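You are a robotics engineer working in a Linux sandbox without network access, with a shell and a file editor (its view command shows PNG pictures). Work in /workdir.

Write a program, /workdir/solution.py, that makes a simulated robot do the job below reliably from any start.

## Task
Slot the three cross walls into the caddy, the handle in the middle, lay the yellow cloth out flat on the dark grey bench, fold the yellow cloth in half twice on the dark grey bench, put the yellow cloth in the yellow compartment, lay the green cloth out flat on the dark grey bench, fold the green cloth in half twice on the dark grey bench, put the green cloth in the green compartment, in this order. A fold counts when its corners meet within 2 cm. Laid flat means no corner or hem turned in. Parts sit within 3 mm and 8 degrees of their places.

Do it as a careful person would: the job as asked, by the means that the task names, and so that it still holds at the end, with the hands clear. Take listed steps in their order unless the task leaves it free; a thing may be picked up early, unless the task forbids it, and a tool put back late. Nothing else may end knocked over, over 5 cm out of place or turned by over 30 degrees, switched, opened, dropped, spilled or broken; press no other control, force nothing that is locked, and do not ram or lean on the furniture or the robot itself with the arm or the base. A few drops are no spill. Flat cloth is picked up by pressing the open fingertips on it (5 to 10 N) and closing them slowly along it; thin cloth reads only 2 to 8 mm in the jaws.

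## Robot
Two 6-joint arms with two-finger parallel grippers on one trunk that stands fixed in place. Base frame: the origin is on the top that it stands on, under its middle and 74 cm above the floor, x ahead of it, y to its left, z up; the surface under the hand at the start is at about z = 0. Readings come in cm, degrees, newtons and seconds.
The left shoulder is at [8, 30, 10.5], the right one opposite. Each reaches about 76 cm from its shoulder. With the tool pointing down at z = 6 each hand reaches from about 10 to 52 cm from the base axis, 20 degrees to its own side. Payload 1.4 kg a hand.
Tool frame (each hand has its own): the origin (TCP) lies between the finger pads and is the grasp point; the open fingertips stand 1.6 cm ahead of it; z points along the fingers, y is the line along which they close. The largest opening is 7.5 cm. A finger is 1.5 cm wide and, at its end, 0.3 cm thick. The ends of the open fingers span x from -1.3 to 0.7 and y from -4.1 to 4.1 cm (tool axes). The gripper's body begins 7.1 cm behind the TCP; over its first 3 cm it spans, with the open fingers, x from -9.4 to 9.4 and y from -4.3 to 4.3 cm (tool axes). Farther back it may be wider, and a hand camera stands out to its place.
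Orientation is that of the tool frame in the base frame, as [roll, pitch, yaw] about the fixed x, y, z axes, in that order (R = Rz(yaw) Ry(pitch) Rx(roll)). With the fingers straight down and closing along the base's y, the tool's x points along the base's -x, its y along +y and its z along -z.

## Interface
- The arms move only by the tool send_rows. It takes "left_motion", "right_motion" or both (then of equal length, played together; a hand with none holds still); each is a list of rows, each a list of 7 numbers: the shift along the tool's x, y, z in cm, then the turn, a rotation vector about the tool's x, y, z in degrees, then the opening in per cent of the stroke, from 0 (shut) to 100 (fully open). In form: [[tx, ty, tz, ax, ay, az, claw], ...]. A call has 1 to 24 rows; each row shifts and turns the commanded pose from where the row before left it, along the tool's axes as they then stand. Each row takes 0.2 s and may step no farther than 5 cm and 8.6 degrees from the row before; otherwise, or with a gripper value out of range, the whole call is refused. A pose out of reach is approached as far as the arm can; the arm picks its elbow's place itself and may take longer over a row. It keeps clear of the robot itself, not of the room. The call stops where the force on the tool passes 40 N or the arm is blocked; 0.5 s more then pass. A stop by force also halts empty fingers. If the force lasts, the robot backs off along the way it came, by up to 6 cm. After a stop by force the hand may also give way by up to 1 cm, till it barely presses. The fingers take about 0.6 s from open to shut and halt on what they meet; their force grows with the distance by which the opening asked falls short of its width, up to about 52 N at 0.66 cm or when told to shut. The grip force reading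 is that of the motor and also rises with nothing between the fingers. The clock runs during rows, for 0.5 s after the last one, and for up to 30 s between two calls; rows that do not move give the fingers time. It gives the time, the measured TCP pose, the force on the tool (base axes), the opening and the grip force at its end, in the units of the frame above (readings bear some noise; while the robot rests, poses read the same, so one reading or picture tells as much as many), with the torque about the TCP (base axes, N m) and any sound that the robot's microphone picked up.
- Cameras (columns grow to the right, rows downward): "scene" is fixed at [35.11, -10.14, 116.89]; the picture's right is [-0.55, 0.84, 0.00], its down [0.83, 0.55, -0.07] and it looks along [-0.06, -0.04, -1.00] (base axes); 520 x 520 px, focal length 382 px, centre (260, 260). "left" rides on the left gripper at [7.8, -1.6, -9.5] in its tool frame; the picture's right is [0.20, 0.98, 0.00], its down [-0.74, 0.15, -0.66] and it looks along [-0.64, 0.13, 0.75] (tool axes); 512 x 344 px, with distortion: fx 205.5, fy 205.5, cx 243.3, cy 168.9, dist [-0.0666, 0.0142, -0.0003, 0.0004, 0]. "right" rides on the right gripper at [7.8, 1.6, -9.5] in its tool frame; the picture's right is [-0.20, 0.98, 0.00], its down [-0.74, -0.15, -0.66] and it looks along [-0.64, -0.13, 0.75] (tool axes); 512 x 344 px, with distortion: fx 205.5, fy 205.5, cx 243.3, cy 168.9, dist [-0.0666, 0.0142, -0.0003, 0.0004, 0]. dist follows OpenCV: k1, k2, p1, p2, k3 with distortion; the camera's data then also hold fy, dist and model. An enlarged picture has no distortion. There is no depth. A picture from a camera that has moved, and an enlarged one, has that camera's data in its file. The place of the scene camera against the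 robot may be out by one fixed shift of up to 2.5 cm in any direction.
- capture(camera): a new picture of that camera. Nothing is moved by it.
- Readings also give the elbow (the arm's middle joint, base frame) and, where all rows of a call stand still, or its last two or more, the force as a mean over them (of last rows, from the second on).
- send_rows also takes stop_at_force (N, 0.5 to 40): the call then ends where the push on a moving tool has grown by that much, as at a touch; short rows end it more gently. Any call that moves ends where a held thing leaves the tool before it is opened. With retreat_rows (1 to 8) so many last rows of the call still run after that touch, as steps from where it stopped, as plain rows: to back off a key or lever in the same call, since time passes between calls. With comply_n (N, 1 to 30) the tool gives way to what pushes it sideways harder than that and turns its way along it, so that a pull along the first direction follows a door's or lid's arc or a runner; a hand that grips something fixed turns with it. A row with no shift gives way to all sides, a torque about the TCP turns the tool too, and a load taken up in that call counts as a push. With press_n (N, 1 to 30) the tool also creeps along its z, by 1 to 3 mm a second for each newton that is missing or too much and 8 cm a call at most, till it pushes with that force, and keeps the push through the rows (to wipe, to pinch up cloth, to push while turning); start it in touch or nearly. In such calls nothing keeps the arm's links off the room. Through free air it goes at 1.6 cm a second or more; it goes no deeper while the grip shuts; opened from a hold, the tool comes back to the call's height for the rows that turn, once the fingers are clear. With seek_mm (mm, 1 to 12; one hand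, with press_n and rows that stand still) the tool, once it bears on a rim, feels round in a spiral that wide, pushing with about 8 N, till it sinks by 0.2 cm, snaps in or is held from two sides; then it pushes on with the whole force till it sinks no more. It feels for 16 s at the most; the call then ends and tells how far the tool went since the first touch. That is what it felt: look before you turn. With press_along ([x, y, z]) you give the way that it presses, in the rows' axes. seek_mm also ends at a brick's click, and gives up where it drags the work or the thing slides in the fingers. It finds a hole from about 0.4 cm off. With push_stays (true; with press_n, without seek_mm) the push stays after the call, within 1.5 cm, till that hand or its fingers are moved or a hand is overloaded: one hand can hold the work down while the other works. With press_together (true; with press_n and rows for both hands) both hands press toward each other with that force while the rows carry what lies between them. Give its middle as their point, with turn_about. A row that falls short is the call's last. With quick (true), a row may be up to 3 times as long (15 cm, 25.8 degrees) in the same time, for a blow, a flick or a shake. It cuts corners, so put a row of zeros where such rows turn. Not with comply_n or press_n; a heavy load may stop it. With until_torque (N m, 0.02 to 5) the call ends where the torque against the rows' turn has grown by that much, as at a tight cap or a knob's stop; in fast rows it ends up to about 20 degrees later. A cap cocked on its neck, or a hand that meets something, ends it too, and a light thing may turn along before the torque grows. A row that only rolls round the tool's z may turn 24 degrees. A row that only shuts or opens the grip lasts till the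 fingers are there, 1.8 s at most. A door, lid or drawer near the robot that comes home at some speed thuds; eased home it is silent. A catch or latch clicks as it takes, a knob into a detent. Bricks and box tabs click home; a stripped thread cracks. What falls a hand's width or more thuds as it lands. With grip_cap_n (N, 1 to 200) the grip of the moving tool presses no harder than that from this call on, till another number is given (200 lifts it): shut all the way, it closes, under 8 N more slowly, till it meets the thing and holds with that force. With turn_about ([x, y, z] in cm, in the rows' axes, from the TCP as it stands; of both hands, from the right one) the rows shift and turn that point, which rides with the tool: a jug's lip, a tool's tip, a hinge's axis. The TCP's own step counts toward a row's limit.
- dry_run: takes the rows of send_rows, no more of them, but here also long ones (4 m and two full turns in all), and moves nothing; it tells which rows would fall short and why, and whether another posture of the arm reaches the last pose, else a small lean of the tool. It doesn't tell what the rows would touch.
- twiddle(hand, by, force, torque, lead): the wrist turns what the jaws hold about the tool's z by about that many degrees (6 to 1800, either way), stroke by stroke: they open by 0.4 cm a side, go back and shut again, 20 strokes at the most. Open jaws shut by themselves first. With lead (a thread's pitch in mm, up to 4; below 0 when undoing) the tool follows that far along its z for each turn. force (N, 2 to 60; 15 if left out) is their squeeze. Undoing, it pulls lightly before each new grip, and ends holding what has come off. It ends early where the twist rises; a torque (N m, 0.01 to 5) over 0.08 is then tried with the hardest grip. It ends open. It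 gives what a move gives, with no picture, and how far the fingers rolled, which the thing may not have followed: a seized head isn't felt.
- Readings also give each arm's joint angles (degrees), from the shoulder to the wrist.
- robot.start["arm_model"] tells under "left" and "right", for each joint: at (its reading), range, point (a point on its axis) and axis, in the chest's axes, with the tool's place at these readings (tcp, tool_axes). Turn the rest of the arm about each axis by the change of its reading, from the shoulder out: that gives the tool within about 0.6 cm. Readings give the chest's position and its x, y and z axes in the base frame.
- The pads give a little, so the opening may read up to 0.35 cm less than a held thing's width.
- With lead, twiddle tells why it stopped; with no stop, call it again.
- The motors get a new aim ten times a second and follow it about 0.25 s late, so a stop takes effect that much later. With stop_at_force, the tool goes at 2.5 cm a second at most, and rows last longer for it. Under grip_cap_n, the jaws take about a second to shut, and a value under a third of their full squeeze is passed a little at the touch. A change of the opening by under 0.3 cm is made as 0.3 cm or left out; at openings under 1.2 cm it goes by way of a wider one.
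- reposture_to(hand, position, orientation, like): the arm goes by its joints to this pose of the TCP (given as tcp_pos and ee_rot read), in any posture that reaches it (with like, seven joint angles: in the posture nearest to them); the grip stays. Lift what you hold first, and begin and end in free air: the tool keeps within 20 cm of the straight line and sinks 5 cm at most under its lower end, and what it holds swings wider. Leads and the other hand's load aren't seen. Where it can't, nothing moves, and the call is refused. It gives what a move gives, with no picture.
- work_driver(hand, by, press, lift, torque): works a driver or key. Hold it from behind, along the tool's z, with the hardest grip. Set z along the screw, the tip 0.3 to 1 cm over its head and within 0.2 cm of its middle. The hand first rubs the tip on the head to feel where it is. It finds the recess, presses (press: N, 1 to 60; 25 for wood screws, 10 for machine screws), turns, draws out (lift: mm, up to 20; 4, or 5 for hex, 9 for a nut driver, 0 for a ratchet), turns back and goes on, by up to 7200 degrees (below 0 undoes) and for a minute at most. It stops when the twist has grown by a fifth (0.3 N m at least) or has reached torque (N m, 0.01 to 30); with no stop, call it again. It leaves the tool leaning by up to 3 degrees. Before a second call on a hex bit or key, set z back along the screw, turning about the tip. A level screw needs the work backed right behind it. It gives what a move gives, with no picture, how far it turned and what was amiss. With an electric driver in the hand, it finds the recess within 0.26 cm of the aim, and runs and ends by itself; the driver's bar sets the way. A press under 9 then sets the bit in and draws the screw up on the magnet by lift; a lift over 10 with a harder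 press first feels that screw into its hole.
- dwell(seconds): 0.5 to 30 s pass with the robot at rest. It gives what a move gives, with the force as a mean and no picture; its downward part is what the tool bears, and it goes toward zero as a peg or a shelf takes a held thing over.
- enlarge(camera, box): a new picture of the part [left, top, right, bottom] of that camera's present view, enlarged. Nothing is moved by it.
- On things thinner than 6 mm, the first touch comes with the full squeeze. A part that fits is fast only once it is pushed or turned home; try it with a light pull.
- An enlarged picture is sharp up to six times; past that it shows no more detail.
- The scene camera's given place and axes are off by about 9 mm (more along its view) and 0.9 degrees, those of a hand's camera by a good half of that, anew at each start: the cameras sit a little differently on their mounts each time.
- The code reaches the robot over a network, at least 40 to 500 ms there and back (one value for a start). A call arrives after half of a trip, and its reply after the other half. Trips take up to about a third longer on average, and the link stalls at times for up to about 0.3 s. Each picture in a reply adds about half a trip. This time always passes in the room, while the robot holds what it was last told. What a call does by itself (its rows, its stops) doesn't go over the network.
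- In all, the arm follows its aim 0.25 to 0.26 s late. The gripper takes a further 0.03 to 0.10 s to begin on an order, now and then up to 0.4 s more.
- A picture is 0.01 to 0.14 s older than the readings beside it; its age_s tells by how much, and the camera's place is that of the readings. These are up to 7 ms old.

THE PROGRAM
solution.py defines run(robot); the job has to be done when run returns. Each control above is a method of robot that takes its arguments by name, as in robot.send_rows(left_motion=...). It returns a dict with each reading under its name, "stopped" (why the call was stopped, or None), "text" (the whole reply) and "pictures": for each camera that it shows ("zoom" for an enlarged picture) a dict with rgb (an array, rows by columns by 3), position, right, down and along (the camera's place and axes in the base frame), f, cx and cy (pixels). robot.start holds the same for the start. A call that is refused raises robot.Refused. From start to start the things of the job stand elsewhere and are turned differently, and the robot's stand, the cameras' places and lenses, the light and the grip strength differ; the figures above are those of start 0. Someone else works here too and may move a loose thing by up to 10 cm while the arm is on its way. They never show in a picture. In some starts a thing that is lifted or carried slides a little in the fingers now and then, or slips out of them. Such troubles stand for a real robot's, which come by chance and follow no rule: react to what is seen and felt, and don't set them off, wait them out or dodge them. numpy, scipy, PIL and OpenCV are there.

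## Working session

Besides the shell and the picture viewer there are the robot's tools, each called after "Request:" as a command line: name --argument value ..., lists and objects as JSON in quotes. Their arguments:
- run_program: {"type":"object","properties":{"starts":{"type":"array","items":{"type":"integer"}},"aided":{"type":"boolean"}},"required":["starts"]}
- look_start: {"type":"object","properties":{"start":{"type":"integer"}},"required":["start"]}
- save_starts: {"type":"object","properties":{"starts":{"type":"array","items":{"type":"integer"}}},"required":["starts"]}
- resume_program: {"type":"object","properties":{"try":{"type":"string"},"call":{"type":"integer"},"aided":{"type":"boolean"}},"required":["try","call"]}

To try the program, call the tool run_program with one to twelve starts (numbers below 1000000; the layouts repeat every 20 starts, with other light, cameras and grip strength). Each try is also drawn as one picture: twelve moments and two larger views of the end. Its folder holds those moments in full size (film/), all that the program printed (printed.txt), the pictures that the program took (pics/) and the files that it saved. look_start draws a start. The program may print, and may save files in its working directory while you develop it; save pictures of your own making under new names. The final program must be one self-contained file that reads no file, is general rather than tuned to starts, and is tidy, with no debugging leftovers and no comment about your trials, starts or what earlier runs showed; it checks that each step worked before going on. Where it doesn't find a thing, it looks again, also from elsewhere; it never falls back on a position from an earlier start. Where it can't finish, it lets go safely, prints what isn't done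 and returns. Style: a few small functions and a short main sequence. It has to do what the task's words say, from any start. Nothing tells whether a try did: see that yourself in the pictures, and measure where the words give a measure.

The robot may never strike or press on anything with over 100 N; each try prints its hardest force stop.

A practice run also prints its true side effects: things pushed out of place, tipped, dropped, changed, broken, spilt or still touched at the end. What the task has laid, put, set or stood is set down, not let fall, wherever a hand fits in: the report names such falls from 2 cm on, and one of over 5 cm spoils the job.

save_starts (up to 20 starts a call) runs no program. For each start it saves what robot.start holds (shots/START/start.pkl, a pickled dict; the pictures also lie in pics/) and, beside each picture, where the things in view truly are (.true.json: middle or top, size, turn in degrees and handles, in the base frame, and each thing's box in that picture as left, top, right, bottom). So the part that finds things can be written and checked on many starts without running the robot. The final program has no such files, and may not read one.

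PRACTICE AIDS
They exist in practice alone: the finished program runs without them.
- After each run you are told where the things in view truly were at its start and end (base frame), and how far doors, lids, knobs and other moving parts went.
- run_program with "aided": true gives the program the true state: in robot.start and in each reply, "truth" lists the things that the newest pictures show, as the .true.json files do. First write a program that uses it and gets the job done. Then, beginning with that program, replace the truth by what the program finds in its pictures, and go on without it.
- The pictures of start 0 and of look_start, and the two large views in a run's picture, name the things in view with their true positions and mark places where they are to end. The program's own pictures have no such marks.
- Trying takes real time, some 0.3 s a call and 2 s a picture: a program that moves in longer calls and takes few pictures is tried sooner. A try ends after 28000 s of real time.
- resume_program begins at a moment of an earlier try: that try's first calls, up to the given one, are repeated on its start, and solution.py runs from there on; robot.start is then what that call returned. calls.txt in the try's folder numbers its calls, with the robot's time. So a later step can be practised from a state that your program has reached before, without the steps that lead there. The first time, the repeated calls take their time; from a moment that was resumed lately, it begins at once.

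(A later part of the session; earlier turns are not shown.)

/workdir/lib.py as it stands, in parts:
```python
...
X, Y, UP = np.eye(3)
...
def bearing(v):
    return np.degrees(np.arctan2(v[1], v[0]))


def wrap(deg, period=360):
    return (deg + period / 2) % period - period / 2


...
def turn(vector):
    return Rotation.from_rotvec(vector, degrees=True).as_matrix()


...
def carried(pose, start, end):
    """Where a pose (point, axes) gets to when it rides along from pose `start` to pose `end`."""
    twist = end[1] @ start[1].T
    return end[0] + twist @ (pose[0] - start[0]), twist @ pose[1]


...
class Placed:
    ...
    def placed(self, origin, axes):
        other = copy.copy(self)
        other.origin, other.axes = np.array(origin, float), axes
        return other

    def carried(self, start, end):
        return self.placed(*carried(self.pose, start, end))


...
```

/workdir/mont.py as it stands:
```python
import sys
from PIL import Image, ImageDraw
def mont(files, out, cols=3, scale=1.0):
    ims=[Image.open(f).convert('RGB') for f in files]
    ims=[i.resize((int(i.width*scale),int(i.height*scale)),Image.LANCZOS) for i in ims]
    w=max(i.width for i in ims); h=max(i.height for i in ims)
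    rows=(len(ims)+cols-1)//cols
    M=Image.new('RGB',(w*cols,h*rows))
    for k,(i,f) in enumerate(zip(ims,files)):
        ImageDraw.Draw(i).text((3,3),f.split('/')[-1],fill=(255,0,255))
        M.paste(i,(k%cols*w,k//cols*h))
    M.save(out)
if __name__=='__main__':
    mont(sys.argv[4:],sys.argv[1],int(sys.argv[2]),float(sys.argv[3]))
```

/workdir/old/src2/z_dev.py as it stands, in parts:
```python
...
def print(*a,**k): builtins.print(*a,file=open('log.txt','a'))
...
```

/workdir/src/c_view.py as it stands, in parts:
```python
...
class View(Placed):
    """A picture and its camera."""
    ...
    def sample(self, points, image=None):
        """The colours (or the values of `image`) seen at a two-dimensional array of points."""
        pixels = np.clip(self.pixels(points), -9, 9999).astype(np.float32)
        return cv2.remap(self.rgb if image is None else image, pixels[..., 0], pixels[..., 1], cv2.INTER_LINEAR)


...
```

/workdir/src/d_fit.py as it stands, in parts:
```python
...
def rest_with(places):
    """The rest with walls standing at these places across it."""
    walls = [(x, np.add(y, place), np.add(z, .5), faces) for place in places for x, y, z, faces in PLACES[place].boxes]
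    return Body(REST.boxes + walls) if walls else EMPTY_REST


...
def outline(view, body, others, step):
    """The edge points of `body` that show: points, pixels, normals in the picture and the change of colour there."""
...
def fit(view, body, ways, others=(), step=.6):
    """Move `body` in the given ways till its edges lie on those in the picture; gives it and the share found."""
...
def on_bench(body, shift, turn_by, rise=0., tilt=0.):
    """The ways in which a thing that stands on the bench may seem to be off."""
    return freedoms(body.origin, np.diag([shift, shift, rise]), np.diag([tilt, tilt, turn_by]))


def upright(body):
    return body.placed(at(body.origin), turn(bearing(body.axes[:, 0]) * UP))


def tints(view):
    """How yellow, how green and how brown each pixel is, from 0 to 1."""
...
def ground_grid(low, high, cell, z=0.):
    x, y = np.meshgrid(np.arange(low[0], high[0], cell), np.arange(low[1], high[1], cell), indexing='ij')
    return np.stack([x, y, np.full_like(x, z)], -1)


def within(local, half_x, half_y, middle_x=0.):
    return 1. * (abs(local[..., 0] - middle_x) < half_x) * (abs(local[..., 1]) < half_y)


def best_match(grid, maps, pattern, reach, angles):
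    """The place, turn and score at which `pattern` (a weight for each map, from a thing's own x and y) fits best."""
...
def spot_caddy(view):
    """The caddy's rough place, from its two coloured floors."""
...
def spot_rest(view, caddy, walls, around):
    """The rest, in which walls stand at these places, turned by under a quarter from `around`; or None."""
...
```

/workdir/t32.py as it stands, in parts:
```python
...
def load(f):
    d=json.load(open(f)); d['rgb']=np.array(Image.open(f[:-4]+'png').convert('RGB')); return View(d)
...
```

```bash
cd /workdir/runs/086_start310/pics; python3 ../../../mont.py /workdir/m1.png 4 0.75 060_right.png 070_zoom.png 075_right.png 076_zoom.png 083_zoom.png 087_right.png 090_right.png 091_zoom.png 098_zoom.png 111_right.png 115_zoom.png 121_zoom.png 133_zoom.png 139_zoom.png 152_zoom.png 157_zoom.png; cd ../../086_start311/pics; python3 ../../../mont.py /workdir/m2.png 4 0.75 067_right.png 068_zoom.png 075_zoom.png 084_right.png 088_zoom.png 091_right.png 102_scene.png 110_right.png 112_right.png 113_zoom.png 127_zoom.png 132_right.png
```

```text
(no output)
```

View /workdir/m1.png

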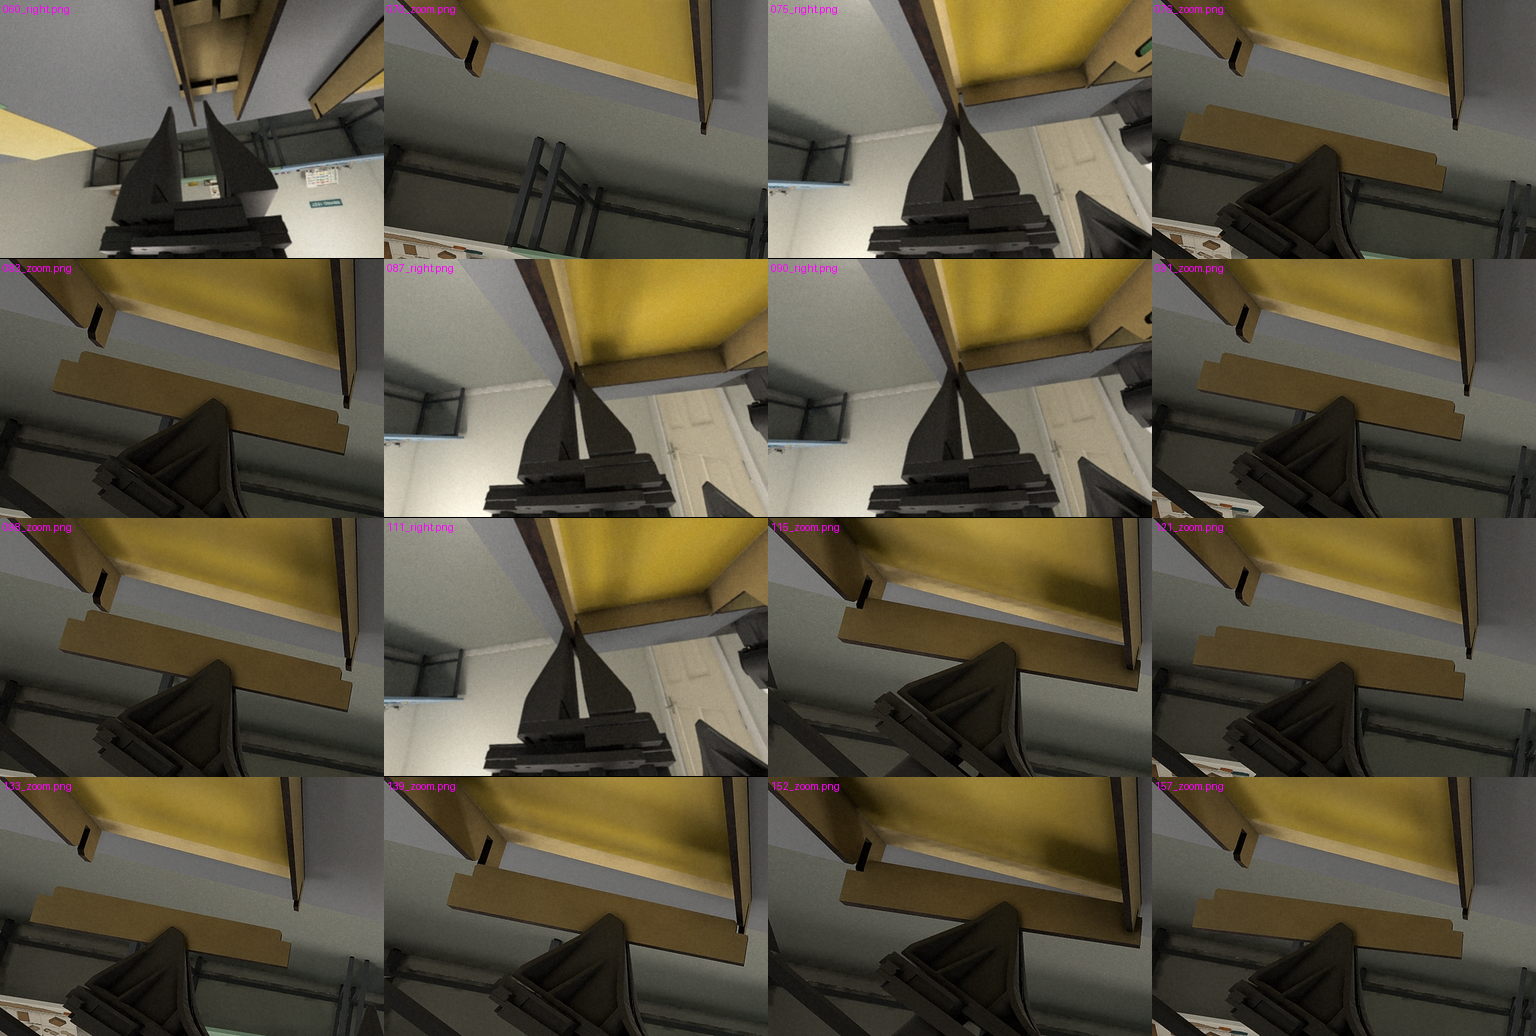

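View /workdir/m2.png

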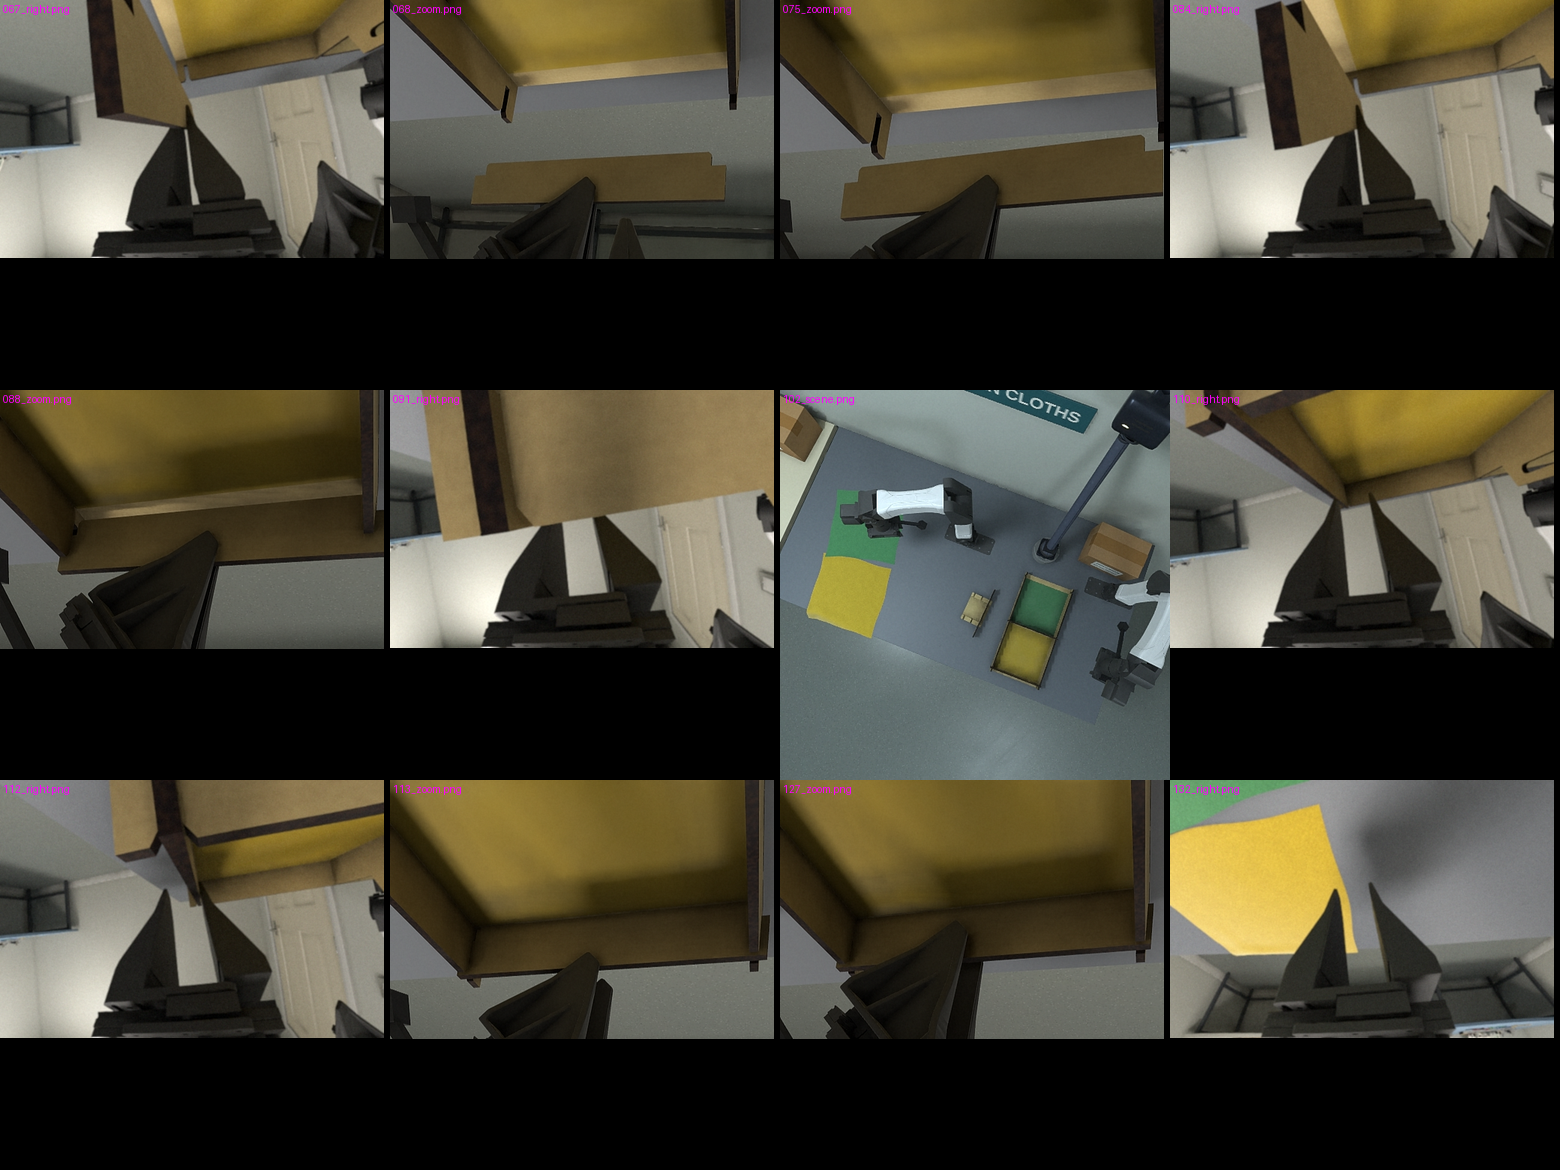

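```bash
cd /workdir; cat > off.py <<'E'
import json, glob, numpy as np, cv2, sys
src=''.join(l for f in sorted(glob.glob('/workdir/src/[a-y]_*.py')) for l in open(f) if not l.rstrip().endswith('# dev'))
exec(src)
np.set_printoptions(precision=2, suppress=True, linewidth=200)
def pic(f):
    d=json.load(open(f[:-4]+'.json')); d['rgb']=cv2.imread(f)[...,::-1]; return d
def V(f): return View(pic(f))
def draw(v,bodies,others=()):
    im=v.rgb.copy()
    for b in bodies:
        for u in outline(v,b,list(others),.4)[1]:
            x,y=u.round().astype(int); im[y,x]=(255,0,255)
    return im
E
cat runs/086_start311/pics/102_scene.json; cat > t1.py <<'E'
from off import *
import off
for n in ('102','142','154'):
    v=V(f'runs/086_start311/pics/{n}_scene.png')
    rough=spot_caddy(v); seen,sh=fit(v,rough,on_bench(rough,1.5,3,2,.6)); c=upright(seen); v=v.carried(seen.pose,c.pose)
    print(n,c.origin,sh)
    for walls in ([3.2],[-3.2]):
        r=spot_rest(v,c,walls,0.)
        print(walls, r and (r.origin, bearing(r.axes[:,0])))
    t=tints(v); cv2.imwrite(f'tint{n}.png',np.hstack([v.rgb[...,::-1],np.dstack([t['brown'],t['green'],t['yellow']])*255]).astype(np.uint8))
E
python3 t1.py
```

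```text
{"position": [33.16, -17.53, 117.68], "right": [-0.3773, 0.9261, 0.0], "down": [0.9223, 0.3758, -0.0907], "along": [-0.084, -0.0342, -0.9959], "f": 397.2, "cx": 260.0, "cy": 260.0, "age_s": 0.053}102 [31.29  5.49  0.  ] 0.5491168108571963
[3.2] (array([ 52.02, -53.83,   0.  ]), np.float64(2.709209049556271))
[-3.2] (array([ 31.72, -17.24,   0.  ]), np.float64(-2.7322648624428973))
142 [29.73  5.38  0.  ] 0.569545062887019
[3.2] (array([ 52.04, -53.85,   0.  ]), np.float64(2.6757617712805817))
[-3.2] (array([ 31.72, -17.24,  -0.  ]), np.float64(-2.871311662386206))
154 [29.73  5.39  0.  ] 0.5593836349926697
[3.2] (array([ 52.03, -53.84,   0.  ]), np.float64(2.705178315484261))
[-3.2] (array([ 31.72, -17.23,   0.  ]), np.float64(-3.1895828790471272))
```

View /workdir/tint102.png

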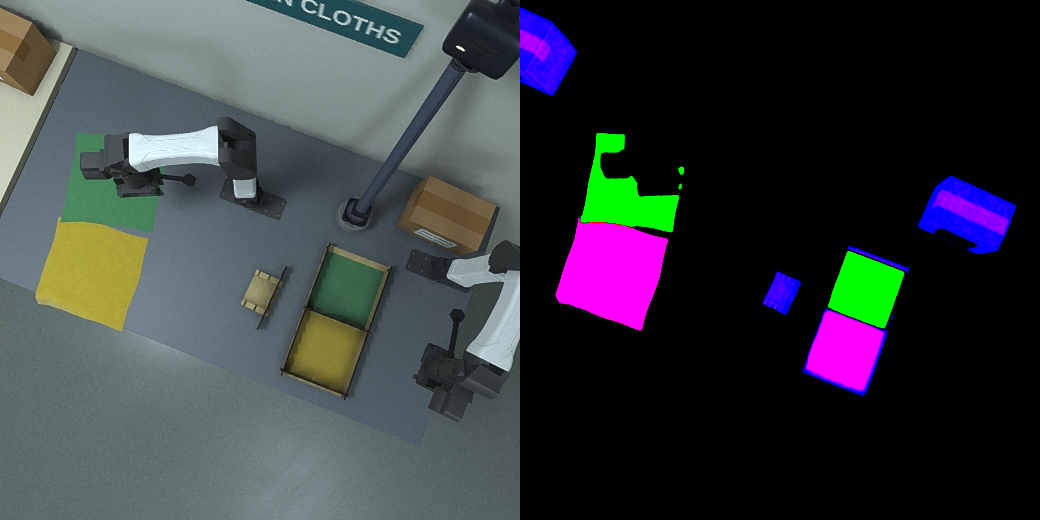

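```bash
cd /workdir; cat > t2.py <<'E'
from off import *
import time
def cands(view, caddy, walls, around):
    def pattern(local):
        def footprint(extra):
            return np.max([within(local, 5.6 + extra, 4.3 + extra)]
                          + [within(local - y * Y, 10.1 + extra, .7 + extra) for y in walls], 0)
        return [footprint(0) - .7 * (footprint(4) - footprint(1.5))]
    grid, tint = ground_grid((-15, -60), (60, 15), .5, 1.5), tints(view)
    cloth = ndimage.binary_dilation(ndimage.binary_opening(view.sample(grid, tint['yellow']) > .5, np.ones((19, 19))), iterations=12)
    brown = view.sample(grid, tint['brown']) * ~cloth * (1 - within((grid - caddy.origin) @ caddy.axes, 21, 10.5))
    for _ in range(3):
        place, angle, sc = best_match(grid, [brown], pattern, 17, around + np.arange(-90, 90, 5))
        out=[]
        for a in range(0,180,30):
            rest = rest_with(walls).placed(place, turn((around+wrap(angle+a-around,180)) * UP))
            t=time.time(); rest, share = fit(view, rest, on_bench(rest, 1, 5), [caddy])
            out.append(f'{bearing(rest.axes[:,0]):.0f}:{share:.2f}')
        print('   ',place,angle,round(sc,2),out,round(time.time()-t,2))
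        brown *= np.linalg.norm(grid - place, axis=-1) > 9
def prep(f):
    v=V(f); rough=spot_caddy(v); seen,sh=fit(v,rough,on_bench(rough,1.5,3,2,.6)); c=upright(seen); return v.carried(seen.pose,c.pose),c
if __name__=='__main__':
  for f,w in (('311/pics/102',[3.2]),('311/pics/017',[-3.2,0,3.2]),('310/pics/172',[3.2]),('310/pics/019',[-3.2,0,3.2]),('304/pics/171',[]),('304/pics/017',[-3.2,0,3.2])):
    print(f); cands(*prep(f'runs/086_start{f}_scene.png'),w,0.)
E
python3 t2.py; grep -c 'stuck drift' runs/08[0-5]_start*/log.txt | awk -F: '{s+=$2; if($2)print} END{print s, NR}' | tail -30
```

```text
311/pics/102
    [ 50.5 -56.    0. ] 0.0 0.77 ['3:0.17', '28:0.05', '58:0.03', '-84:0.13', '-55:0.04', '-28:0.04'] 0.12
    [ 32.  -17.5   0. ] 0.0 0.77 ['-3:0.29', '23:0.08', '57:0.05', '-92:0.16', '-60:0.04', '-18:0.12'] 0.09
    [ 36. -56.   0.] 0.0 0.74 ['10:0.17', '13:0.15', '60:0.04', '-84:0.09', '-67:0.04', '-31:0.03'] 0.1
311/pics/017
    [ 47.5 -56.    0. ] 0.0 0.88 ['1:0.07', '32:0.02', '61:0.01', '-90:0.00', '-59:0.01', '-29:0.01'] 0.21
    [ 32. -18.   0.] 0.0 0.58 ['-3:0.44', '25:0.09', '58:0.04', '-93:0.06', '-58:0.04', '-23:0.08'] 0.2
    [ 33.5 -57.    0. ] 0.0 0.43 ['9:0.05', '31:0.03', '60:0.02', '-83:0.05', '-68:0.03', '-30:0.01'] 0.23
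310/pics/172
    [ 27.5 -21.5   0. ] -5.0 0.95 ['-7:0.45', '22:0.05', '54:0.06', '83:0.09', '-65:0.06', '-7:0.44'] 0.16
    [ 31. -56.   0.] 0.0 0.76 ['-1:0.12', '30:0.03', '63:0.08', '-94:0.13', '-61:0.04', '-26:0.07'] 0.15
    [ 44.  -56.5   0. ] 0.0 0.6 ['1:0.06', '27:0.02', '60:0.01', '-90:0.13', '-65:0.04', '-31:0.04'] 0.16
310/pics/019
    [ 28.  -21.5   0. ] -5.0 0.9 ['-7:0.39', '14:0.08', '55:0.04', '83:0.03', '-66:0.04', '-28:0.08'] 0.2
    [ 36.5 -56.    0. ] 0.0 0.87 ['-4:0.06', '30:0.02', '60:0.01', '-90:0.00', '-60:0.01', '-36:0.02'] 0.2
    [ 26.5 -56.5   0. ] 45.0 0.23 ['44:0.03', '76:0.06', '-78:0.03', '-44:0.03', '-6:0.04', '13:0.06'] 0.32
304/pics/171
    [ 31.5 -31.5   0. ] 25.0 0.99 ['27:0.66', '37:0.21', '87:0.15', '-64:0.21', '-33:0.09', '5:0.12'] 0.12
    [-11.  13.   0.] 35.0 0.33 ['37:0.06', '65:0.04', '-83:0.02', '-57:0.04', '-23:0.07', '1:0.06'] 0.14
    [  0. -41.   0.] 35.0 0.04 ['34:0.10', '64:0.05', '-85:0.05', '-55:0.06', '-27:0.05', '9:0.05'] 0.15
304/pics/017
    [ 24.  -25.5   0. ] 40.0 0.78 ['38:0.42', '74:0.08', '-81:0.03', '-53:0.07', '-17:0.04', '18:0.09'] 0.22
    [-11.   10.5   0. ] 0.0 0.25 ['0:0.04', '31:0.02', '63:0.02', '-95:0.03', '-59:0.01', '-33:0.02'] 0.2
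    [  2.5 -37.5   0. ] 45.0 0.04 ['41:0.05', '78:0.04', '-77:0.03', '-43:0.02', '-18:0.03', '20:0.05'] 0.26
runs/080_start163/log.txt:3
runs/081_start164/log.txt:1
runs/081_start165/log.txt:1
runs/083_start184/log.txt:1
runs/083_start188/log.txt:2
runs/083_start189/log.txt:1
runs/083_start191/log.txt:3
runs/083_start195/log.txt:1
runs/084_start186/log.txt:2
runs/084_start187/log.txt:2
runs/085_start197/log.txt:4
runs/085_start199/log.txt:3
runs/085_start201/log.txt:1
runs/085_start202/log.txt:2
runs/085_start203/log.txt:2
runs/085_start212/log.txt:2
runs/085_start214/log.txt:2
33 61
```

```bash
cd /workdir; for s in 085_start197 085_start199 083_start191 085_start203; do echo "=== $s"; grep -E '== slot|align off|stuck|half off|mouth|half down|sunk|released|levell' runs/$s/log.txt | sed -E 's/ caddy \[.*//; s/ real=[0-9]+//; s/ z \[.*//' | cut -c1-170; done
```

```text
=== 085_start197
== slot 0 place 0 grasp [0.  0.  3.7] lean 12
  align off [0.42 0.16 2.25] true [ 0.1 -0.6  6.3] yaw 0 tilt 3
  align off [0.02 0.1  0.09] true [-0.1 -0.4  4.5] yaw 0 tilt 0
  mouth r t=70.3 c=36 tip=[30.72  5.19  6.49] d=[ 0.23 -0.11  0.32] dR=[ 0.3 -0.5 -0.3] F=[2.9 3.4 2.1] w=0.42
  half down r t=74.0 c=37 tip=[30.52  5.28  5.26] d=[ 0.03 -0.02  0.18] dR=[-0.2 -0.3  0.2] F=[2.4 4.7 3.4] w=0.42
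  half off [0.01 0.01 1.02] [-0.01  0.01  0.98] true [ 0.  -0.5  0.9] yaw 0 tilt 1
  sunk 0.95 0.22 [-0.1  -0.    0.59] true [ 0.  -0.4  0.5] yaw 0 tilt 3
  sunk -0.27 0.30 [0.44 0.   0.01] true [0. 0. 0.] yaw 0 tilt 0
  released [0. 0. 0.] yaw 0 tilt 0
== slot 1 place -3.2 grasp [0.  0.  1.8] lean 39
  align off [0.26 0.48 2.47] true [-0.5  -0.2   6.95] yaw 0 tilt 1
  align off [0.14 0.09 0.12] true [-0.2   0.1   4.75] yaw 0 tilt 0
  mouth r t=128.1 c=70 tip=[49.36  5.01  5.25] d=[-0.13 -0.03  0.7 ] dR=[ 0.1 -0.2  0.3] F=[5.8 4.8 2.9] w=0.39
  half down r t=131.8 c=71 tip=[49.65  5.68  4.8 ] d=[0.16 0.63 1.35] dR=[ 1.9 -1.   0.4] F=[4.3 1.  5.1] w=0.39
  stuck drift -0.21 true [0.2  0.2  2.25] yaw 0 tilt 2
  align off [0.51 0.67 1.58] true [-0.6  -0.3   6.15] yaw 1 tilt 1
  align off [0.46 0.11 0.53] true [-0.1  -0.2   4.25] yaw 0 tilt 1
  align off [0.2  0.15 0.27] true [-0.    0.2   5.65] yaw 0 tilt 1
  mouth r t=151.5 c=87 tip=[48.9   5.33  5.16] d=[-0.19 -0.13  0.38] dR=[ 0.1  0.2 -0. ] F=[6.5 3.3 2.2] w=0.39
  half down r t=155.2 c=88 tip=[49.58  5.99  4.82] d=[0.49 0.53 1.13] dR=[ 1.4 -2.3  0.8] F=[5.6 3.8 4.9] w=0.39
  half off [0.71 0.01 2.67] [ 0.7  -0.    2.33] true [0.2  0.5  2.25] yaw 1 tilt 3
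  stuck drift -0.45 true [0.2  0.5  2.25] yaw 1 tilt 3
  align off [0.44 0.53 1.98] true [-0.6  -0.3   6.15] yaw 1 tilt 3
  align off [0.32 0.1  0.52] true [-0.1  -0.2   4.35] yaw 0 tilt 1
  align off [0.29 0.04 0.41] true [-0.1   0.    5.15] yaw 0 tilt 0
  align off [0.59 0.44 0.98] true [-0.4  -0.5   3.75] yaw 0 tilt 1
  align off [0.33 0.53 0.37] true [0.4  0.1  5.05] yaw 0 tilt 1
  mouth r t=189.3 c=116 tip=[48.83  4.97  6.05] d=[-0.03 -0.16  1.4 ] dR=[ 0.4 -0.7 -0.2] F=[5.9 1.1 5. ] w=0.39
  half down r t=193.1 c=117 tip=[49.43  5.59  4.48] d=[0.57 0.46 0.93] dR=[ 1.5 -2.4  0.8] F=[2.7 1.1 4.2] w=0.39
  half off [0.04 0.   2.46] [ 0.03 -0.    1.91] true [0.1  0.   1.85] yaw 1 tilt 4
  stuck drift -0.60 true [0.1  0.   1.85] yaw 0 tilt 4
  levelling [ 38.21 -24.3    1.87]
  levelled r t=210.3 c=126 tip=[ 38.34 -24.22   1.69] d=[ 0.13  0.08 -0.18] dR=[ 0.3 -0.6 -0.2] F=[0.8 1.9 8.9] w=0.39
  align off [0.02 0.05 1.97] true [-0.1   0.2   6.25] yaw 0 tilt 2
  align off [0.25 0.05 0.22] true [-0.2   0.4   4.85] yaw 0 tilt 0
  align off [0.12 0.1  0.03] true [-0.1   0.    4.85] yaw 0 tilt 0
  mouth r t=234.8 c=142 tip=[48.6   5.01  5.99] d=[-0.09 -0.13  1.12] dR=[ 0.3 -0.5 -0.1] F=[6.5 3.3 4.7] w=0.39
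  half down r t=238.5 c=143 tip=[49.03  5.55  4.75] d=[0.34 0.41 0.98] dR=[ 1.3 -1.8  1.2] F=[5.6 1.1 4.5] w=0.39
  half off [0.06 0.02 2.13] [ 0.06 -0.01  2.08] true [-0.3   0.2   2.25] yaw 2 tilt 2
  stuck drift -0.55 true [-0.3   0.2   2.25] yaw 2 tilt 2
  align off [0.22 0.11 1.38] true [-0.2  -0.1   5.95] yaw 1 tilt 1
  align off [0.02 0.2  0.07] true [-0.4   0.1   4.65] yaw 0 tilt 0
  align off [0.4  0.29 0.21] true [-0.4   0.1   4.65] yaw 0 tilt 0
  align off [0.1  0.06 0.99] true [-0.1   0.2   3.75] yaw 0 tilt 1
  align off [0.27 0.32 0.7 ] true [0.2  0.4  5.25] yaw 0 tilt 1
  mouth r t=272.2 c=171 tip=[48.75  5.49  5.17] d=[ 0.03 -0.07  0.64] dR=[ 0.1  0.  -0.1] F=[6.1 3.4 1.9] w=0.39
  half down r t=275.8 c=172 tip=[48.99  5.78  3.08] d=[ 0.27  0.22 -0.35] dR=[ 0.3 -0.6  0.5] F=[6.6 2.5 2. ] w=0.39
  half off [0.51 0.02 1.09] [ 0.5  -0.01  0.6 ] true [-0.    0.5   0.55] yaw 0 tilt 3
  sunk 0.10 1.12 [ 0.49 -0.01  0.61] true [-0.    0.5   0.55] yaw 0 tilt 3
  sunk 0.07 0.06 [-0.15  0.01  0.06] true [-0.1   0.1   0.05] yaw 0 tilt 0
  released [-0.1   0.1   0.05] yaw 0 tilt 0
== slot -1 place 3.2 grasp [0.  0.  1.8] lean 3
  align off [0.39 0.75 2.98] true [ 0.5  -0.4   7.15] yaw 0 tilt 2
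  align off [0.1  0.08 0.12] true [-0.1  -0.1   4.55] yaw 0 tilt 1
  mouth r t=330.3 c=205 tip=[11.18  5.56  4.83] d=[-0.03 -0.05  0.26] dR=[ 0.5 -0.1 -0.2] F=[1.3 0.6 2.4] w=0.42
  half down r t=334.0 c=206 tip=[11.18  5.62  3.61] d=[-0.04  0.01  0.13] dR=[ 0.4 -0.2 -0.1] F=[0.5 0.  2.1] w=0.42
  half off [0.05 0.   1.12] [0.05 0.   1.05] true [ 0.   -0.2   0.95] yaw 0 tilt 1
  sunk -0.01 0.14 [-0.04 -0.    0.06] true [ 0.   -0.2   0.05] yaw 1 tilt 0
  released [ 0.   -0.2   0.05] yaw 1 tilt 0
=== 085_start199
== slot 0 place 0 grasp [0.  0.  3.7] lean 12
  align off [0.95 0.07 2.07] true [ 0.  -0.8  6.7] yaw 0 tilt 0
  align off [0.02 0.15 0.04] true [-0.1  0.1  4.6] yaw 0 tilt 0
  mouth r t=59.3 c=36 tip=[26.46  6.1   6.8 ] d=[ 0.16 -0.19 -0.13] dR=[-0.3 -0.1  0. ] F=[2.9 5.6 1.6] w=0.41
  half down r t=62.8 c=37 tip=[26.25  6.17  5.97] d=[-0.05 -0.12  0.14] dR=[-0.3  0.   0.1] F=[1.8 3.9 1.2] w=0.41
  half off [0.25 0.01 1.06] [-0.25 -0.    0.97] true [ 0.  -0.1  1. ] yaw 0 tilt 0
  sunk -0.06 0.08 [-0.04  0.    0.01] true [0. 0. 0.] yaw 0 tilt 0
  released [0. 0. 0.] yaw 0 tilt 0
== slot 1 place -3.2 grasp [0.  0.  1.8] lean 30
  align off [1.1  0.59 3.43] true [ 0.5  -1.1   7.85] yaw 0 tilt 1
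  align off [0.22 0.09 0.21] true [-0.1  -0.2   4.45] yaw 0 tilt 0
  mouth r t=101.9 c=65 tip=[45.02  6.12  3.95] d=[ 0.01 -0.14 -0.4 ] dR=[-0.4  0.2  0.4] F=[6.1 4.6 0.4] w=0.41
  half down r t=105.4 c=66 tip=[45.27  6.41  4.58] d=[0.26 0.15 1.34] dR=[ 0.7 -1.1  0.2] F=[4.7 2.5 6.9] w=0.41
  stuck drift -0.21 true [0.3  0.1  2.35] yaw 0 tilt 1
  align off [0.19 0.03 1.67] true [-0.1  -0.1   6.05] yaw 0 tilt 1
  align off [0.04 0.43 0.5 ] true [-0.4   0.1   4.15] yaw 0 tilt 1
  align off [0.28 0.26 0.25] true [-0.2  -0.1   4.35] yaw 0 tilt 1
  align off [0.32 0.25 0.43] true [-0.2  -0.2   4.25] yaw 0 tilt 1
  align off [0.08 0.08 0.3 ] true [-0.1  -0.1   4.45] yaw 0 tilt 0
  mouth r t=126.6 c=90 tip=[44.6   5.88  5.69] d=[-0.21 -0.15  1.26] dR=[ 0.4 -0.3 -0. ] F=[3.9 2.8 4.7] w=0.41
  half down r t=130.0 c=91 tip=[45.24  6.34  4.28] d=[0.43 0.31 0.96] dR=[ 1.1 -1.4  0.8] F=[3.5 2.2 4.9] w=0.41
  half off [0.1  0.01 2.71] [-0.09 -0.    2.24] true [0.1  0.   2.15] yaw 1 tilt 2
  stuck drift -0.40 true [0.1  0.   2.15] yaw 1 tilt 2
  align off [0.37 0.27 1.85] true [-0.1  -0.3   5.95] yaw 1 tilt 3
  align off [0.17 0.35 0.29] true [-0.3  -0.2   4.35] yaw 0 tilt 1
  align off [0.07 0.34 0.24] true [0.3  0.1  4.85] yaw 0 tilt 1
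  align off [0.02 0.07 0.02] true [ 0.1  -0.1   4.65] yaw 0 tilt 0
  mouth r t=148.6 c=112 tip=[45.02  6.14  4.24] d=[ 0.26  0.05 -0.04] dR=[ 0.2 -0.5  0.2] F=[6.1 3.6 1. ] w=0.41
  half down r t=152.0 c=113 tip=[45.38  6.66  4.15] d=[0.62 0.57 0.97] dR=[ 1.5 -1.8  1. ] F=[4.7 2.8 6.9] w=0.41
  half off [0.39 0.   2.98] [ 0.37 -0.    2.24] true [0.4  0.44 1.95] yaw 2 tilt 3
  stuck drift -0.60 true [0.3  0.43 1.95] yaw 2 tilt 3
  levelling [ 37.9  -35.62   1.67]
  levelled r t=167.8 c=123 tip=[ 38.32 -35.91   1.42] d=[ 0.42 -0.29 -0.25] dR=[-0.2 -1.3 -0.5] F=[ 1.3 -1.2  6.5] w=0.41
  align off [0.31 1.07 3.76] true [0.6  0.24 8.05] yaw 1 tilt 2
  align off [0.22 0.2  0.41] true [-0.2   0.12  4.85] yaw 0 tilt 1
  mouth r t=185.2 c=136 tip=[44.7   5.91  4.73] d=[0.13 0.11 0.66] dR=[ 0.6 -0.1 -0.2] F=[5.2 5.  3.3] w=0.41
  half down r t=188.6 c=137 tip=[44.99  5.85  2.6 ] d=[ 0.41  0.05 -0.37] dR=[-0.1 -0.6  0.1] F=[4.7 3.3 1.1] w=0.41
  half off [0.1  0.01 0.52] [-0.1  -0.01  0.45] true [ 0.01 -0.17  0.35] yaw -1 tilt 1
  sunk 0.01 0.10 [-0.08 -0.    0.05] true [-0.09 -0.17  0.05] yaw 0 tilt 0
  released [-0.09 -0.17  0.05] yaw 0 tilt 0
== slot -1 place 3.2 grasp [0.  0.  1.8] lean 3
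  align off [1.13 0.53 3.03] true [ 0.21 -0.92  7.45] yaw 1 tilt 1
  align off [0.05 0.05 0.07] true [-0.01  0.27  4.65] yaw -1 tilt 0
  mouth r t=229.7 c=165 tip=[7.48 6.88 4.79] d=[0.07 0.08 0.19] dR=[ 0.4  0.1 -0.2] F=[0.6 0.4 1.2] w=0.41
  half down r t=233.1 c=166 tip=[7.4  6.98 3.67] d=[-0.02  0.18  0.17] dR=[0.3 0.1 0.1] F=[ 0.3 -0.6  1.8] w=0.41
  half off [0.25 0.   1.21] [0.25 0.   1.14] true [-0.01  0.37  1.05] yaw 0 tilt 0
  sunk 0.00 0.13 [-0.03 -0.    0.07] true [-0.    0.07  0.05] yaw 0 tilt 0
  released [-0.    0.07  0.05] yaw 0 tilt 0
=== 083_start191
== slot 0 place 0 grasp [0.  0.  3.7] lean 15
  align off [1.05 0.08 2.2 ] true [ 0.  -0.9  6.3] yaw 0 tilt 3
  align off [0.16 0.04 0.04] true [-0.1 -0.1  4.6] yaw 0 tilt 0
  mouth r t=60.8 c=36 tip=[31.49  6.47  6.54] d=[0.02 0.02 0.1 ] dR=[0.3 0.1 0.3] F=[2.8 2.8 0.9] w=0.41
  half down r t=64.3 c=37 tip=[31.47  6.46  5.38] d=[-0.    0.01  0.04] dR=[0.2 0.  0.2] F=[1.5 2.1 0.6] w=0.41
  half off [0.17 0.   1.01] [0.17 0.   0.91] true [0.  0.1 1. ] yaw 0 tilt 0
  sunk -0.11 0.06 [-0.09  0.   -0.02] true [ 0.  -0.1  0. ] yaw 0 tilt 0
  released [ 0.  -0.1  0. ] yaw 0 tilt 0
== slot 1 place -3.2 grasp [0.  0.  1.8] lean 45
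  align off [0.67 0.33 3.29] true [ 0.2  -0.6   7.65] yaw 0 tilt 1
  align off [0.25 0.33 0.99] true [-0.5  -0.1   4.35] yaw 0 tilt 3
  align off [0.02 0.4  0.51] true [-0.5   0.    4.45] yaw 0 tilt 1
  align off [0.2  0.06 0.22] true [-0.    0.2   5.05] yaw 0 tilt 1
  mouth r t=109.1 c=72 tip=[50.38  5.91  5.18] d=[-0.09  0.08  0.24] dR=[ 0.   0.1 -0.1] F=[3.5 1.7 1.4] w=0.41
  half down r t=112.6 c=73 tip=[50.74  6.21  4.97] d=[0.27 0.38 1.13] dR=[ 0.8 -1.   0.1] F=[ 4.5 -0.8  7.1] w=0.41
  half off [0.15 0.01 2.77] [ 0.15 -0.    2.69] true [0.4  0.1  2.45] yaw -1 tilt 1
  stuck drift -0.36 true [0.5  0.1  2.45] yaw -1 tilt 1
  align off [0.12 0.19 1.55] true [-0.2   0.    6.15] yaw 0 tilt 1
  align off [0.04 0.09 0.42] true [-0.2   0.1   4.25] yaw 0 tilt 1
  mouth r t=123.8 c=86 tip=[50.02  6.12  5.13] d=[ 0.1  -0.    0.44] dR=[ 0.4 -0.2 -0.1] F=[6.5 2.5 2.1] w=0.41
  half down r t=127.2 c=87 tip=[50.42  6.7   4.77] d=[0.49 0.58 1.17] dR=[ 1.9 -1.8  0.8] F=[4.7 2.1 5.3] w=0.41
  half off [0.72 0.   2.64] [ 0.71 -0.    2.33] true [0.1  0.5  2.25] yaw 1 tilt 2
  stuck drift -0.53 true [0.1  0.6  2.25] yaw 1 tilt 2
  levelling [ 38.48 -30.     1.96]
  levelled r t=142.7 c=97 tip=[ 38.89 -30.07   1.93] d=[ 0.41 -0.07 -0.04] dR=[ 0.  -0.9 -0.5] F=[1.5 1.  6.3] w=0.41
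  align off [0.31 0.49 3.74] true [ 0.4  -0.1   7.75] yaw 0 tilt 3
  align off [0.25 0.57 0.31] true [-0.5   0.3   4.65] yaw 0 tilt 1
  align off [0.19 0.29 0.04] true [0.1  0.   4.75] yaw -1 tilt 0
  align off [0.05 0.08 0.26] true [-0.2  -0.1   4.85] yaw 0 tilt 0
  mouth r t=168.5 c=118 tip=[50.05  5.87  4.99] d=[0.2  0.13 0.36] dR=[ 0.3 -0.3  0.1] F=[7.2 2.3 2.5] w=0.41
  half down r t=171.9 c=119 tip=[50.44  6.49  4.64] d=[0.58 0.75 1.12] dR=[ 2.1 -1.9  1.2] F=[4.4 2.4 5. ] w=0.41
  half off [0.79 0.01 2.66] [ 0.78 -0.    2.24] true [0.2  0.5  2.15] yaw 1 tilt 2
  stuck drift -0.60 true [0.1  0.5  2.15] yaw 1 tilt 2
  align off [0.16 0.58 1.91] true [-0.5   0.    6.05] yaw 1 tilt 3
  align off [0.12 0.02 0.31] true [-0.1   0.1   4.95] yaw -1 tilt 0
  mouth r t=184.7 c=132 tip=[49.92  5.95  5.07] d=[0.16 0.13 0.54] dR=[ 0.6 -0.2  0.2] F=[2.8 2.1 0.5] w=0.41
  half down r t=188.1 c=133 tip=[49.97  5.92  2.84] d=[ 0.21  0.09 -0.6 ] dR=[-0.1 -0.2  0.3] F=[ 3.9  1.3 -0.1] w=0.41
  half off [0.02 0.01 0.43] [ 0.02 -0.    0.36] true [ 0.   -0.1   0.35] yaw -1 tilt 1
  sunk 1.12 1.14 [ 0.   -0.01  1.13] true [ 0.   -0.1   0.05] yaw -1 tilt 0
  sunk 1.81 1.02 [-0.14 -0.02  1.42] true [ 0.01 -0.27  0.55] yaw 0 tilt 3
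  sunk 0.45 0.58 [ 0.13 -0.    0.52] true [0.   0.03 0.05] yaw 0 tilt 0
  sunk 0.42 0.60 [ 0.08 -0.    0.51] true [ 0.   -0.07  0.05] yaw 0 tilt 0
  align off [0.22 0.95 1.47] true [-0.89 -0.39  3.45] yaw -1 tilt 2
  align off [0.01 0.51 0.45] true [-0.5   0.02  4.15] yaw -1 tilt 1
  align off [0.18 0.1  0.26] true [ 0.01 -0.27  4.35] yaw -1 tilt 1
  mouth r t=267.5 c=192 tip=[49.59  5.3   6.33] d=[-0.03  0.04  0.18] dR=[0.2 0.1 0.1] F=[5.9 2.1 2.7] w=0.37
  half down r t=270.9 c=193 tip=[49.57  5.25  5.07] d=[-0.05 -0.01  0.02] dR=[ 0.1 -0.2  0.3] F=[3.2 1.4 0.7] w=0.37
  half off [0.08 0.01 1.07] [-0.08 -0.01  1.04] true [ 0.01 -0.27  1.05] yaw -1 tilt 1
  sunk -0.06 0.20 [0.03 0.01 0.07] true [ 0.01 -0.17  0.05] yaw 0 tilt 0
  released [ 0.01 -0.17  0.05] yaw 0 tilt 0
== slot -1 place 3.2 grasp [0.  0.  1.8] lean 6
  align off [0.68 0.36 3.26] true [-0.29 -0.53  7.45] yaw 0 tilt 1
  align off [0.21 0.38 0.18] true [-0.4  -0.04  4.45] yaw 0 tilt 1
  align off [0.04 0.06 0.05] true [-0.1   0.07  4.45] yaw -1 tilt 0
  mouth r t=314.2 c=224 tip=[12.14  6.81  4.8 ] d=[-0.07 -0.04  0.3 ] dR=[0.2 0.3 0. ] F=[-0.3 -0.7  2.1] w=0.41
  half down r t=317.6 c=225 tip=[12.06  6.92  3.49] d=[-0.15  0.07  0.09] dR=[0.3 0.4 0.2] F=[ 0.8 -0.3  2. ] w=0.41
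  half off [0.03 0.   0.93] [0.03 0.   0.9 ] true [-0.01  0.17  0.85] yaw -1 tilt 0
  sunk 0.11 0.06 [ 0.08 -0.    0.09] true [-0.01  0.17  0.05] yaw -1 tilt 0
  released [-0.01  0.17  0.05] yaw -1 tilt 0
=== 085_start203
== slot 0 place 0 grasp [0.  0.  3.7] lean 12
  align off [1.18 0.55 2.22] true [ 0.5 -1.   6.3] yaw 0 tilt 3
  align off [0.01 0.16 0.22] true [-0.2  0.   4.7] yaw 0 tilt 0
  mouth r t=61.2 c=36 tip=[28.81  6.1   7.64] d=[-0.19 -0.23  1.38] dR=[ 0.7 -0.4  0.2] F=[1.5 5.4 7. ] w=0.42
  half down r t=64.6 c=37 tip=[28.99  6.43  5.14] d=[-0.01  0.1  -0.02] dR=[0.1 0.  0.2] F=[2.1 3.2 1.6] w=0.41
  half off [0.48 0.01 1.8 ] [-0.43  0.    0.89] true [ 0.  -0.2  0.8] yaw 0 tilt 5
  sunk 0.96 0.14 [-0.32 -0.02  0.56] true [ 0.  -0.2  0.5] yaw 0 tilt 3
  sunk -0.07 0.13 [0.02 0.   0.03] true [0. 0. 0.] yaw 0 tilt 0
  released [0. 0. 0.] yaw 0 tilt 0
== slot 1 place -3.2 grasp [0.  0.  1.8] lean 39
  align off [1.93 0.22 2.8 ] true [-0.2  -2.    7.25] yaw -1 tilt 1
  align off [0.12 0.41 0.52] true [0.3  0.1  4.15] yaw 0 tilt 0
  align off [0.73 0.39 0.86] true [0.2  0.1  5.55] yaw 0 tilt 1
  align off [0.11 0.3  0.57] true [-0.4  -0.3   4.15] yaw 0 tilt 2
  align off [0.54 0.24 0.76] true [ 0.1  -0.1   5.45] yaw 0 tilt 1
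  mouth r t=124.0 c=85 tip=[47.78  6.06  5.82] d=[-0.23 -0.15  1.11] dR=[-0.   0.2 -0.3] F=[4.6 4.1 5.7] w=0.41
  half down r t=127.6 c=86 tip=[48.42  6.61  5.45] d=[0.4  0.4  1.83] dR=[ 1.2 -1.8  0.2] F=[5.3 2.3 7.6] w=0.41
  stuck drift -0.47 true [ 0.6  -0.5   3.05] yaw -1 tilt 4
  align off [1.2  0.19 2.43] true [-0.3  -1.    6.25] yaw 0 tilt 5
  align off [0.3  0.12 0.49] true [-0.2   0.3   4.95] yaw 0 tilt 1
  align off [0.03 0.21 0.22] true [0.1  0.1  4.95] yaw 0 tilt 1
  align off [0.15 0.07 0.17] true [-0.1   0.    4.95] yaw 0 tilt 0
  mouth r t=144.1 c=105 tip=[47.42  6.98  5.16] d=[ 0.16 -0.21  0.54] dR=[ 0.2 -0.5 -0. ] F=[6.5 2.2 2. ] w=0.41
  half down r t=147.4 c=106 tip=[47.9   7.68  4.29] d=[0.64 0.48 0.78] dR=[ 1.2 -2.1  0.8] F=[6.6 2.6 4.7] w=0.41
  half off [0.53 0.   2.57] [ 0.5  -0.    1.92] true [0.1  0.5  1.85] yaw 1 tilt 4
  stuck drift -0.60 true [0.1  0.5  1.85] yaw 1 tilt 4
  levelling [ 39.76 -27.08   1.56]
  levelled r t=161.9 c=115 tip=[ 40.3  -27.3    1.69] d=[ 0.54 -0.22  0.13] dR=[-0.  -1.5 -0.4] F=[-0.1  0.   6.3] w=0.41
  align off [0.13 0.27 2.15] true [-0.3   0.1   6.25] yaw 0 tilt 3
  align off [0.14 0.31 0.64] true [0.2  0.1  5.15] yaw 0 tilt 0
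  align off [0.44 0.29 0.35] true [-0.4  -0.2   4.15] yaw 0 tilt 1
  align off [0.2  0.18 0.47] true [-0.3   0.    4.85] yaw -1 tilt 1
  mouth r t=185.5 c=136 tip=[47.24  6.71  5.2 ] d=[ 0.12 -0.3   0.98] dR=[ 0.2 -0.2 -0.3] F=[6.  2.8 3.3] w=0.41
  half down r t=188.9 c=137 tip=[47.54  7.18  3.1 ] d=[ 0.43  0.17 -0.02] dR=[ 0.7 -1.   0.3] F=[4.4 1.7 3.7] w=0.41
  half off [0.5  0.01 1.03] [0.49 0.   0.51] true [0.   0.4  0.55] yaw 0 tilt 3
  sunk 0.05 1.15 [ 0.59 -0.    0.6 ] true [-0.1   0.3   0.55] yaw 0 tilt 3
  sunk 0.01 1.19 [ 0.44 -0.    0.6 ] true [0.   0.2  0.55] yaw 0 tilt 3
  sunk -0.02 0.14 [0.03 0.01 0.06] true [-0.   -0.2   0.05] yaw 0 tilt 0
  released [-0.   -0.2   0.05] yaw 0 tilt 0
== slot -1 place 3.2 grasp [0.  0.  1.8] lean 3
  align off [0.36 0.71 3.35] true [ 0.5  -0.2   7.85] yaw 0 tilt 1
  align off [0.23 0.02 0.15] true [-0.1  -0.1   4.45] yaw 0 tilt 1
  mouth r t=244.1 c=177 tip=[10.06  5.97  4.88] d=[ 0.06 -0.03  0.21] dR=[ 0.2 -0.   0.1] F=[ 0.1 -0.2  1.7] w=0.41
  half down r t=247.5 c=178 tip=[10.04  5.93  3.84] d=[ 0.03 -0.07  0.26] dR=[ 0.2  0.1 -0. ] F=[ 0.6 -0.4  1.6] w=0.41
  half off [0.04 0.01 1.26] [-0.04  0.01  1.21] true [0.   0.1  1.15] yaw 0 tilt 0
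  sunk -0.08 0.12 [0.05 0.   0.02] true [0.   0.2  0.05] yaw 0 tilt 0
  released [0.   0.2  0.05] yaw 0 tilt 0
```

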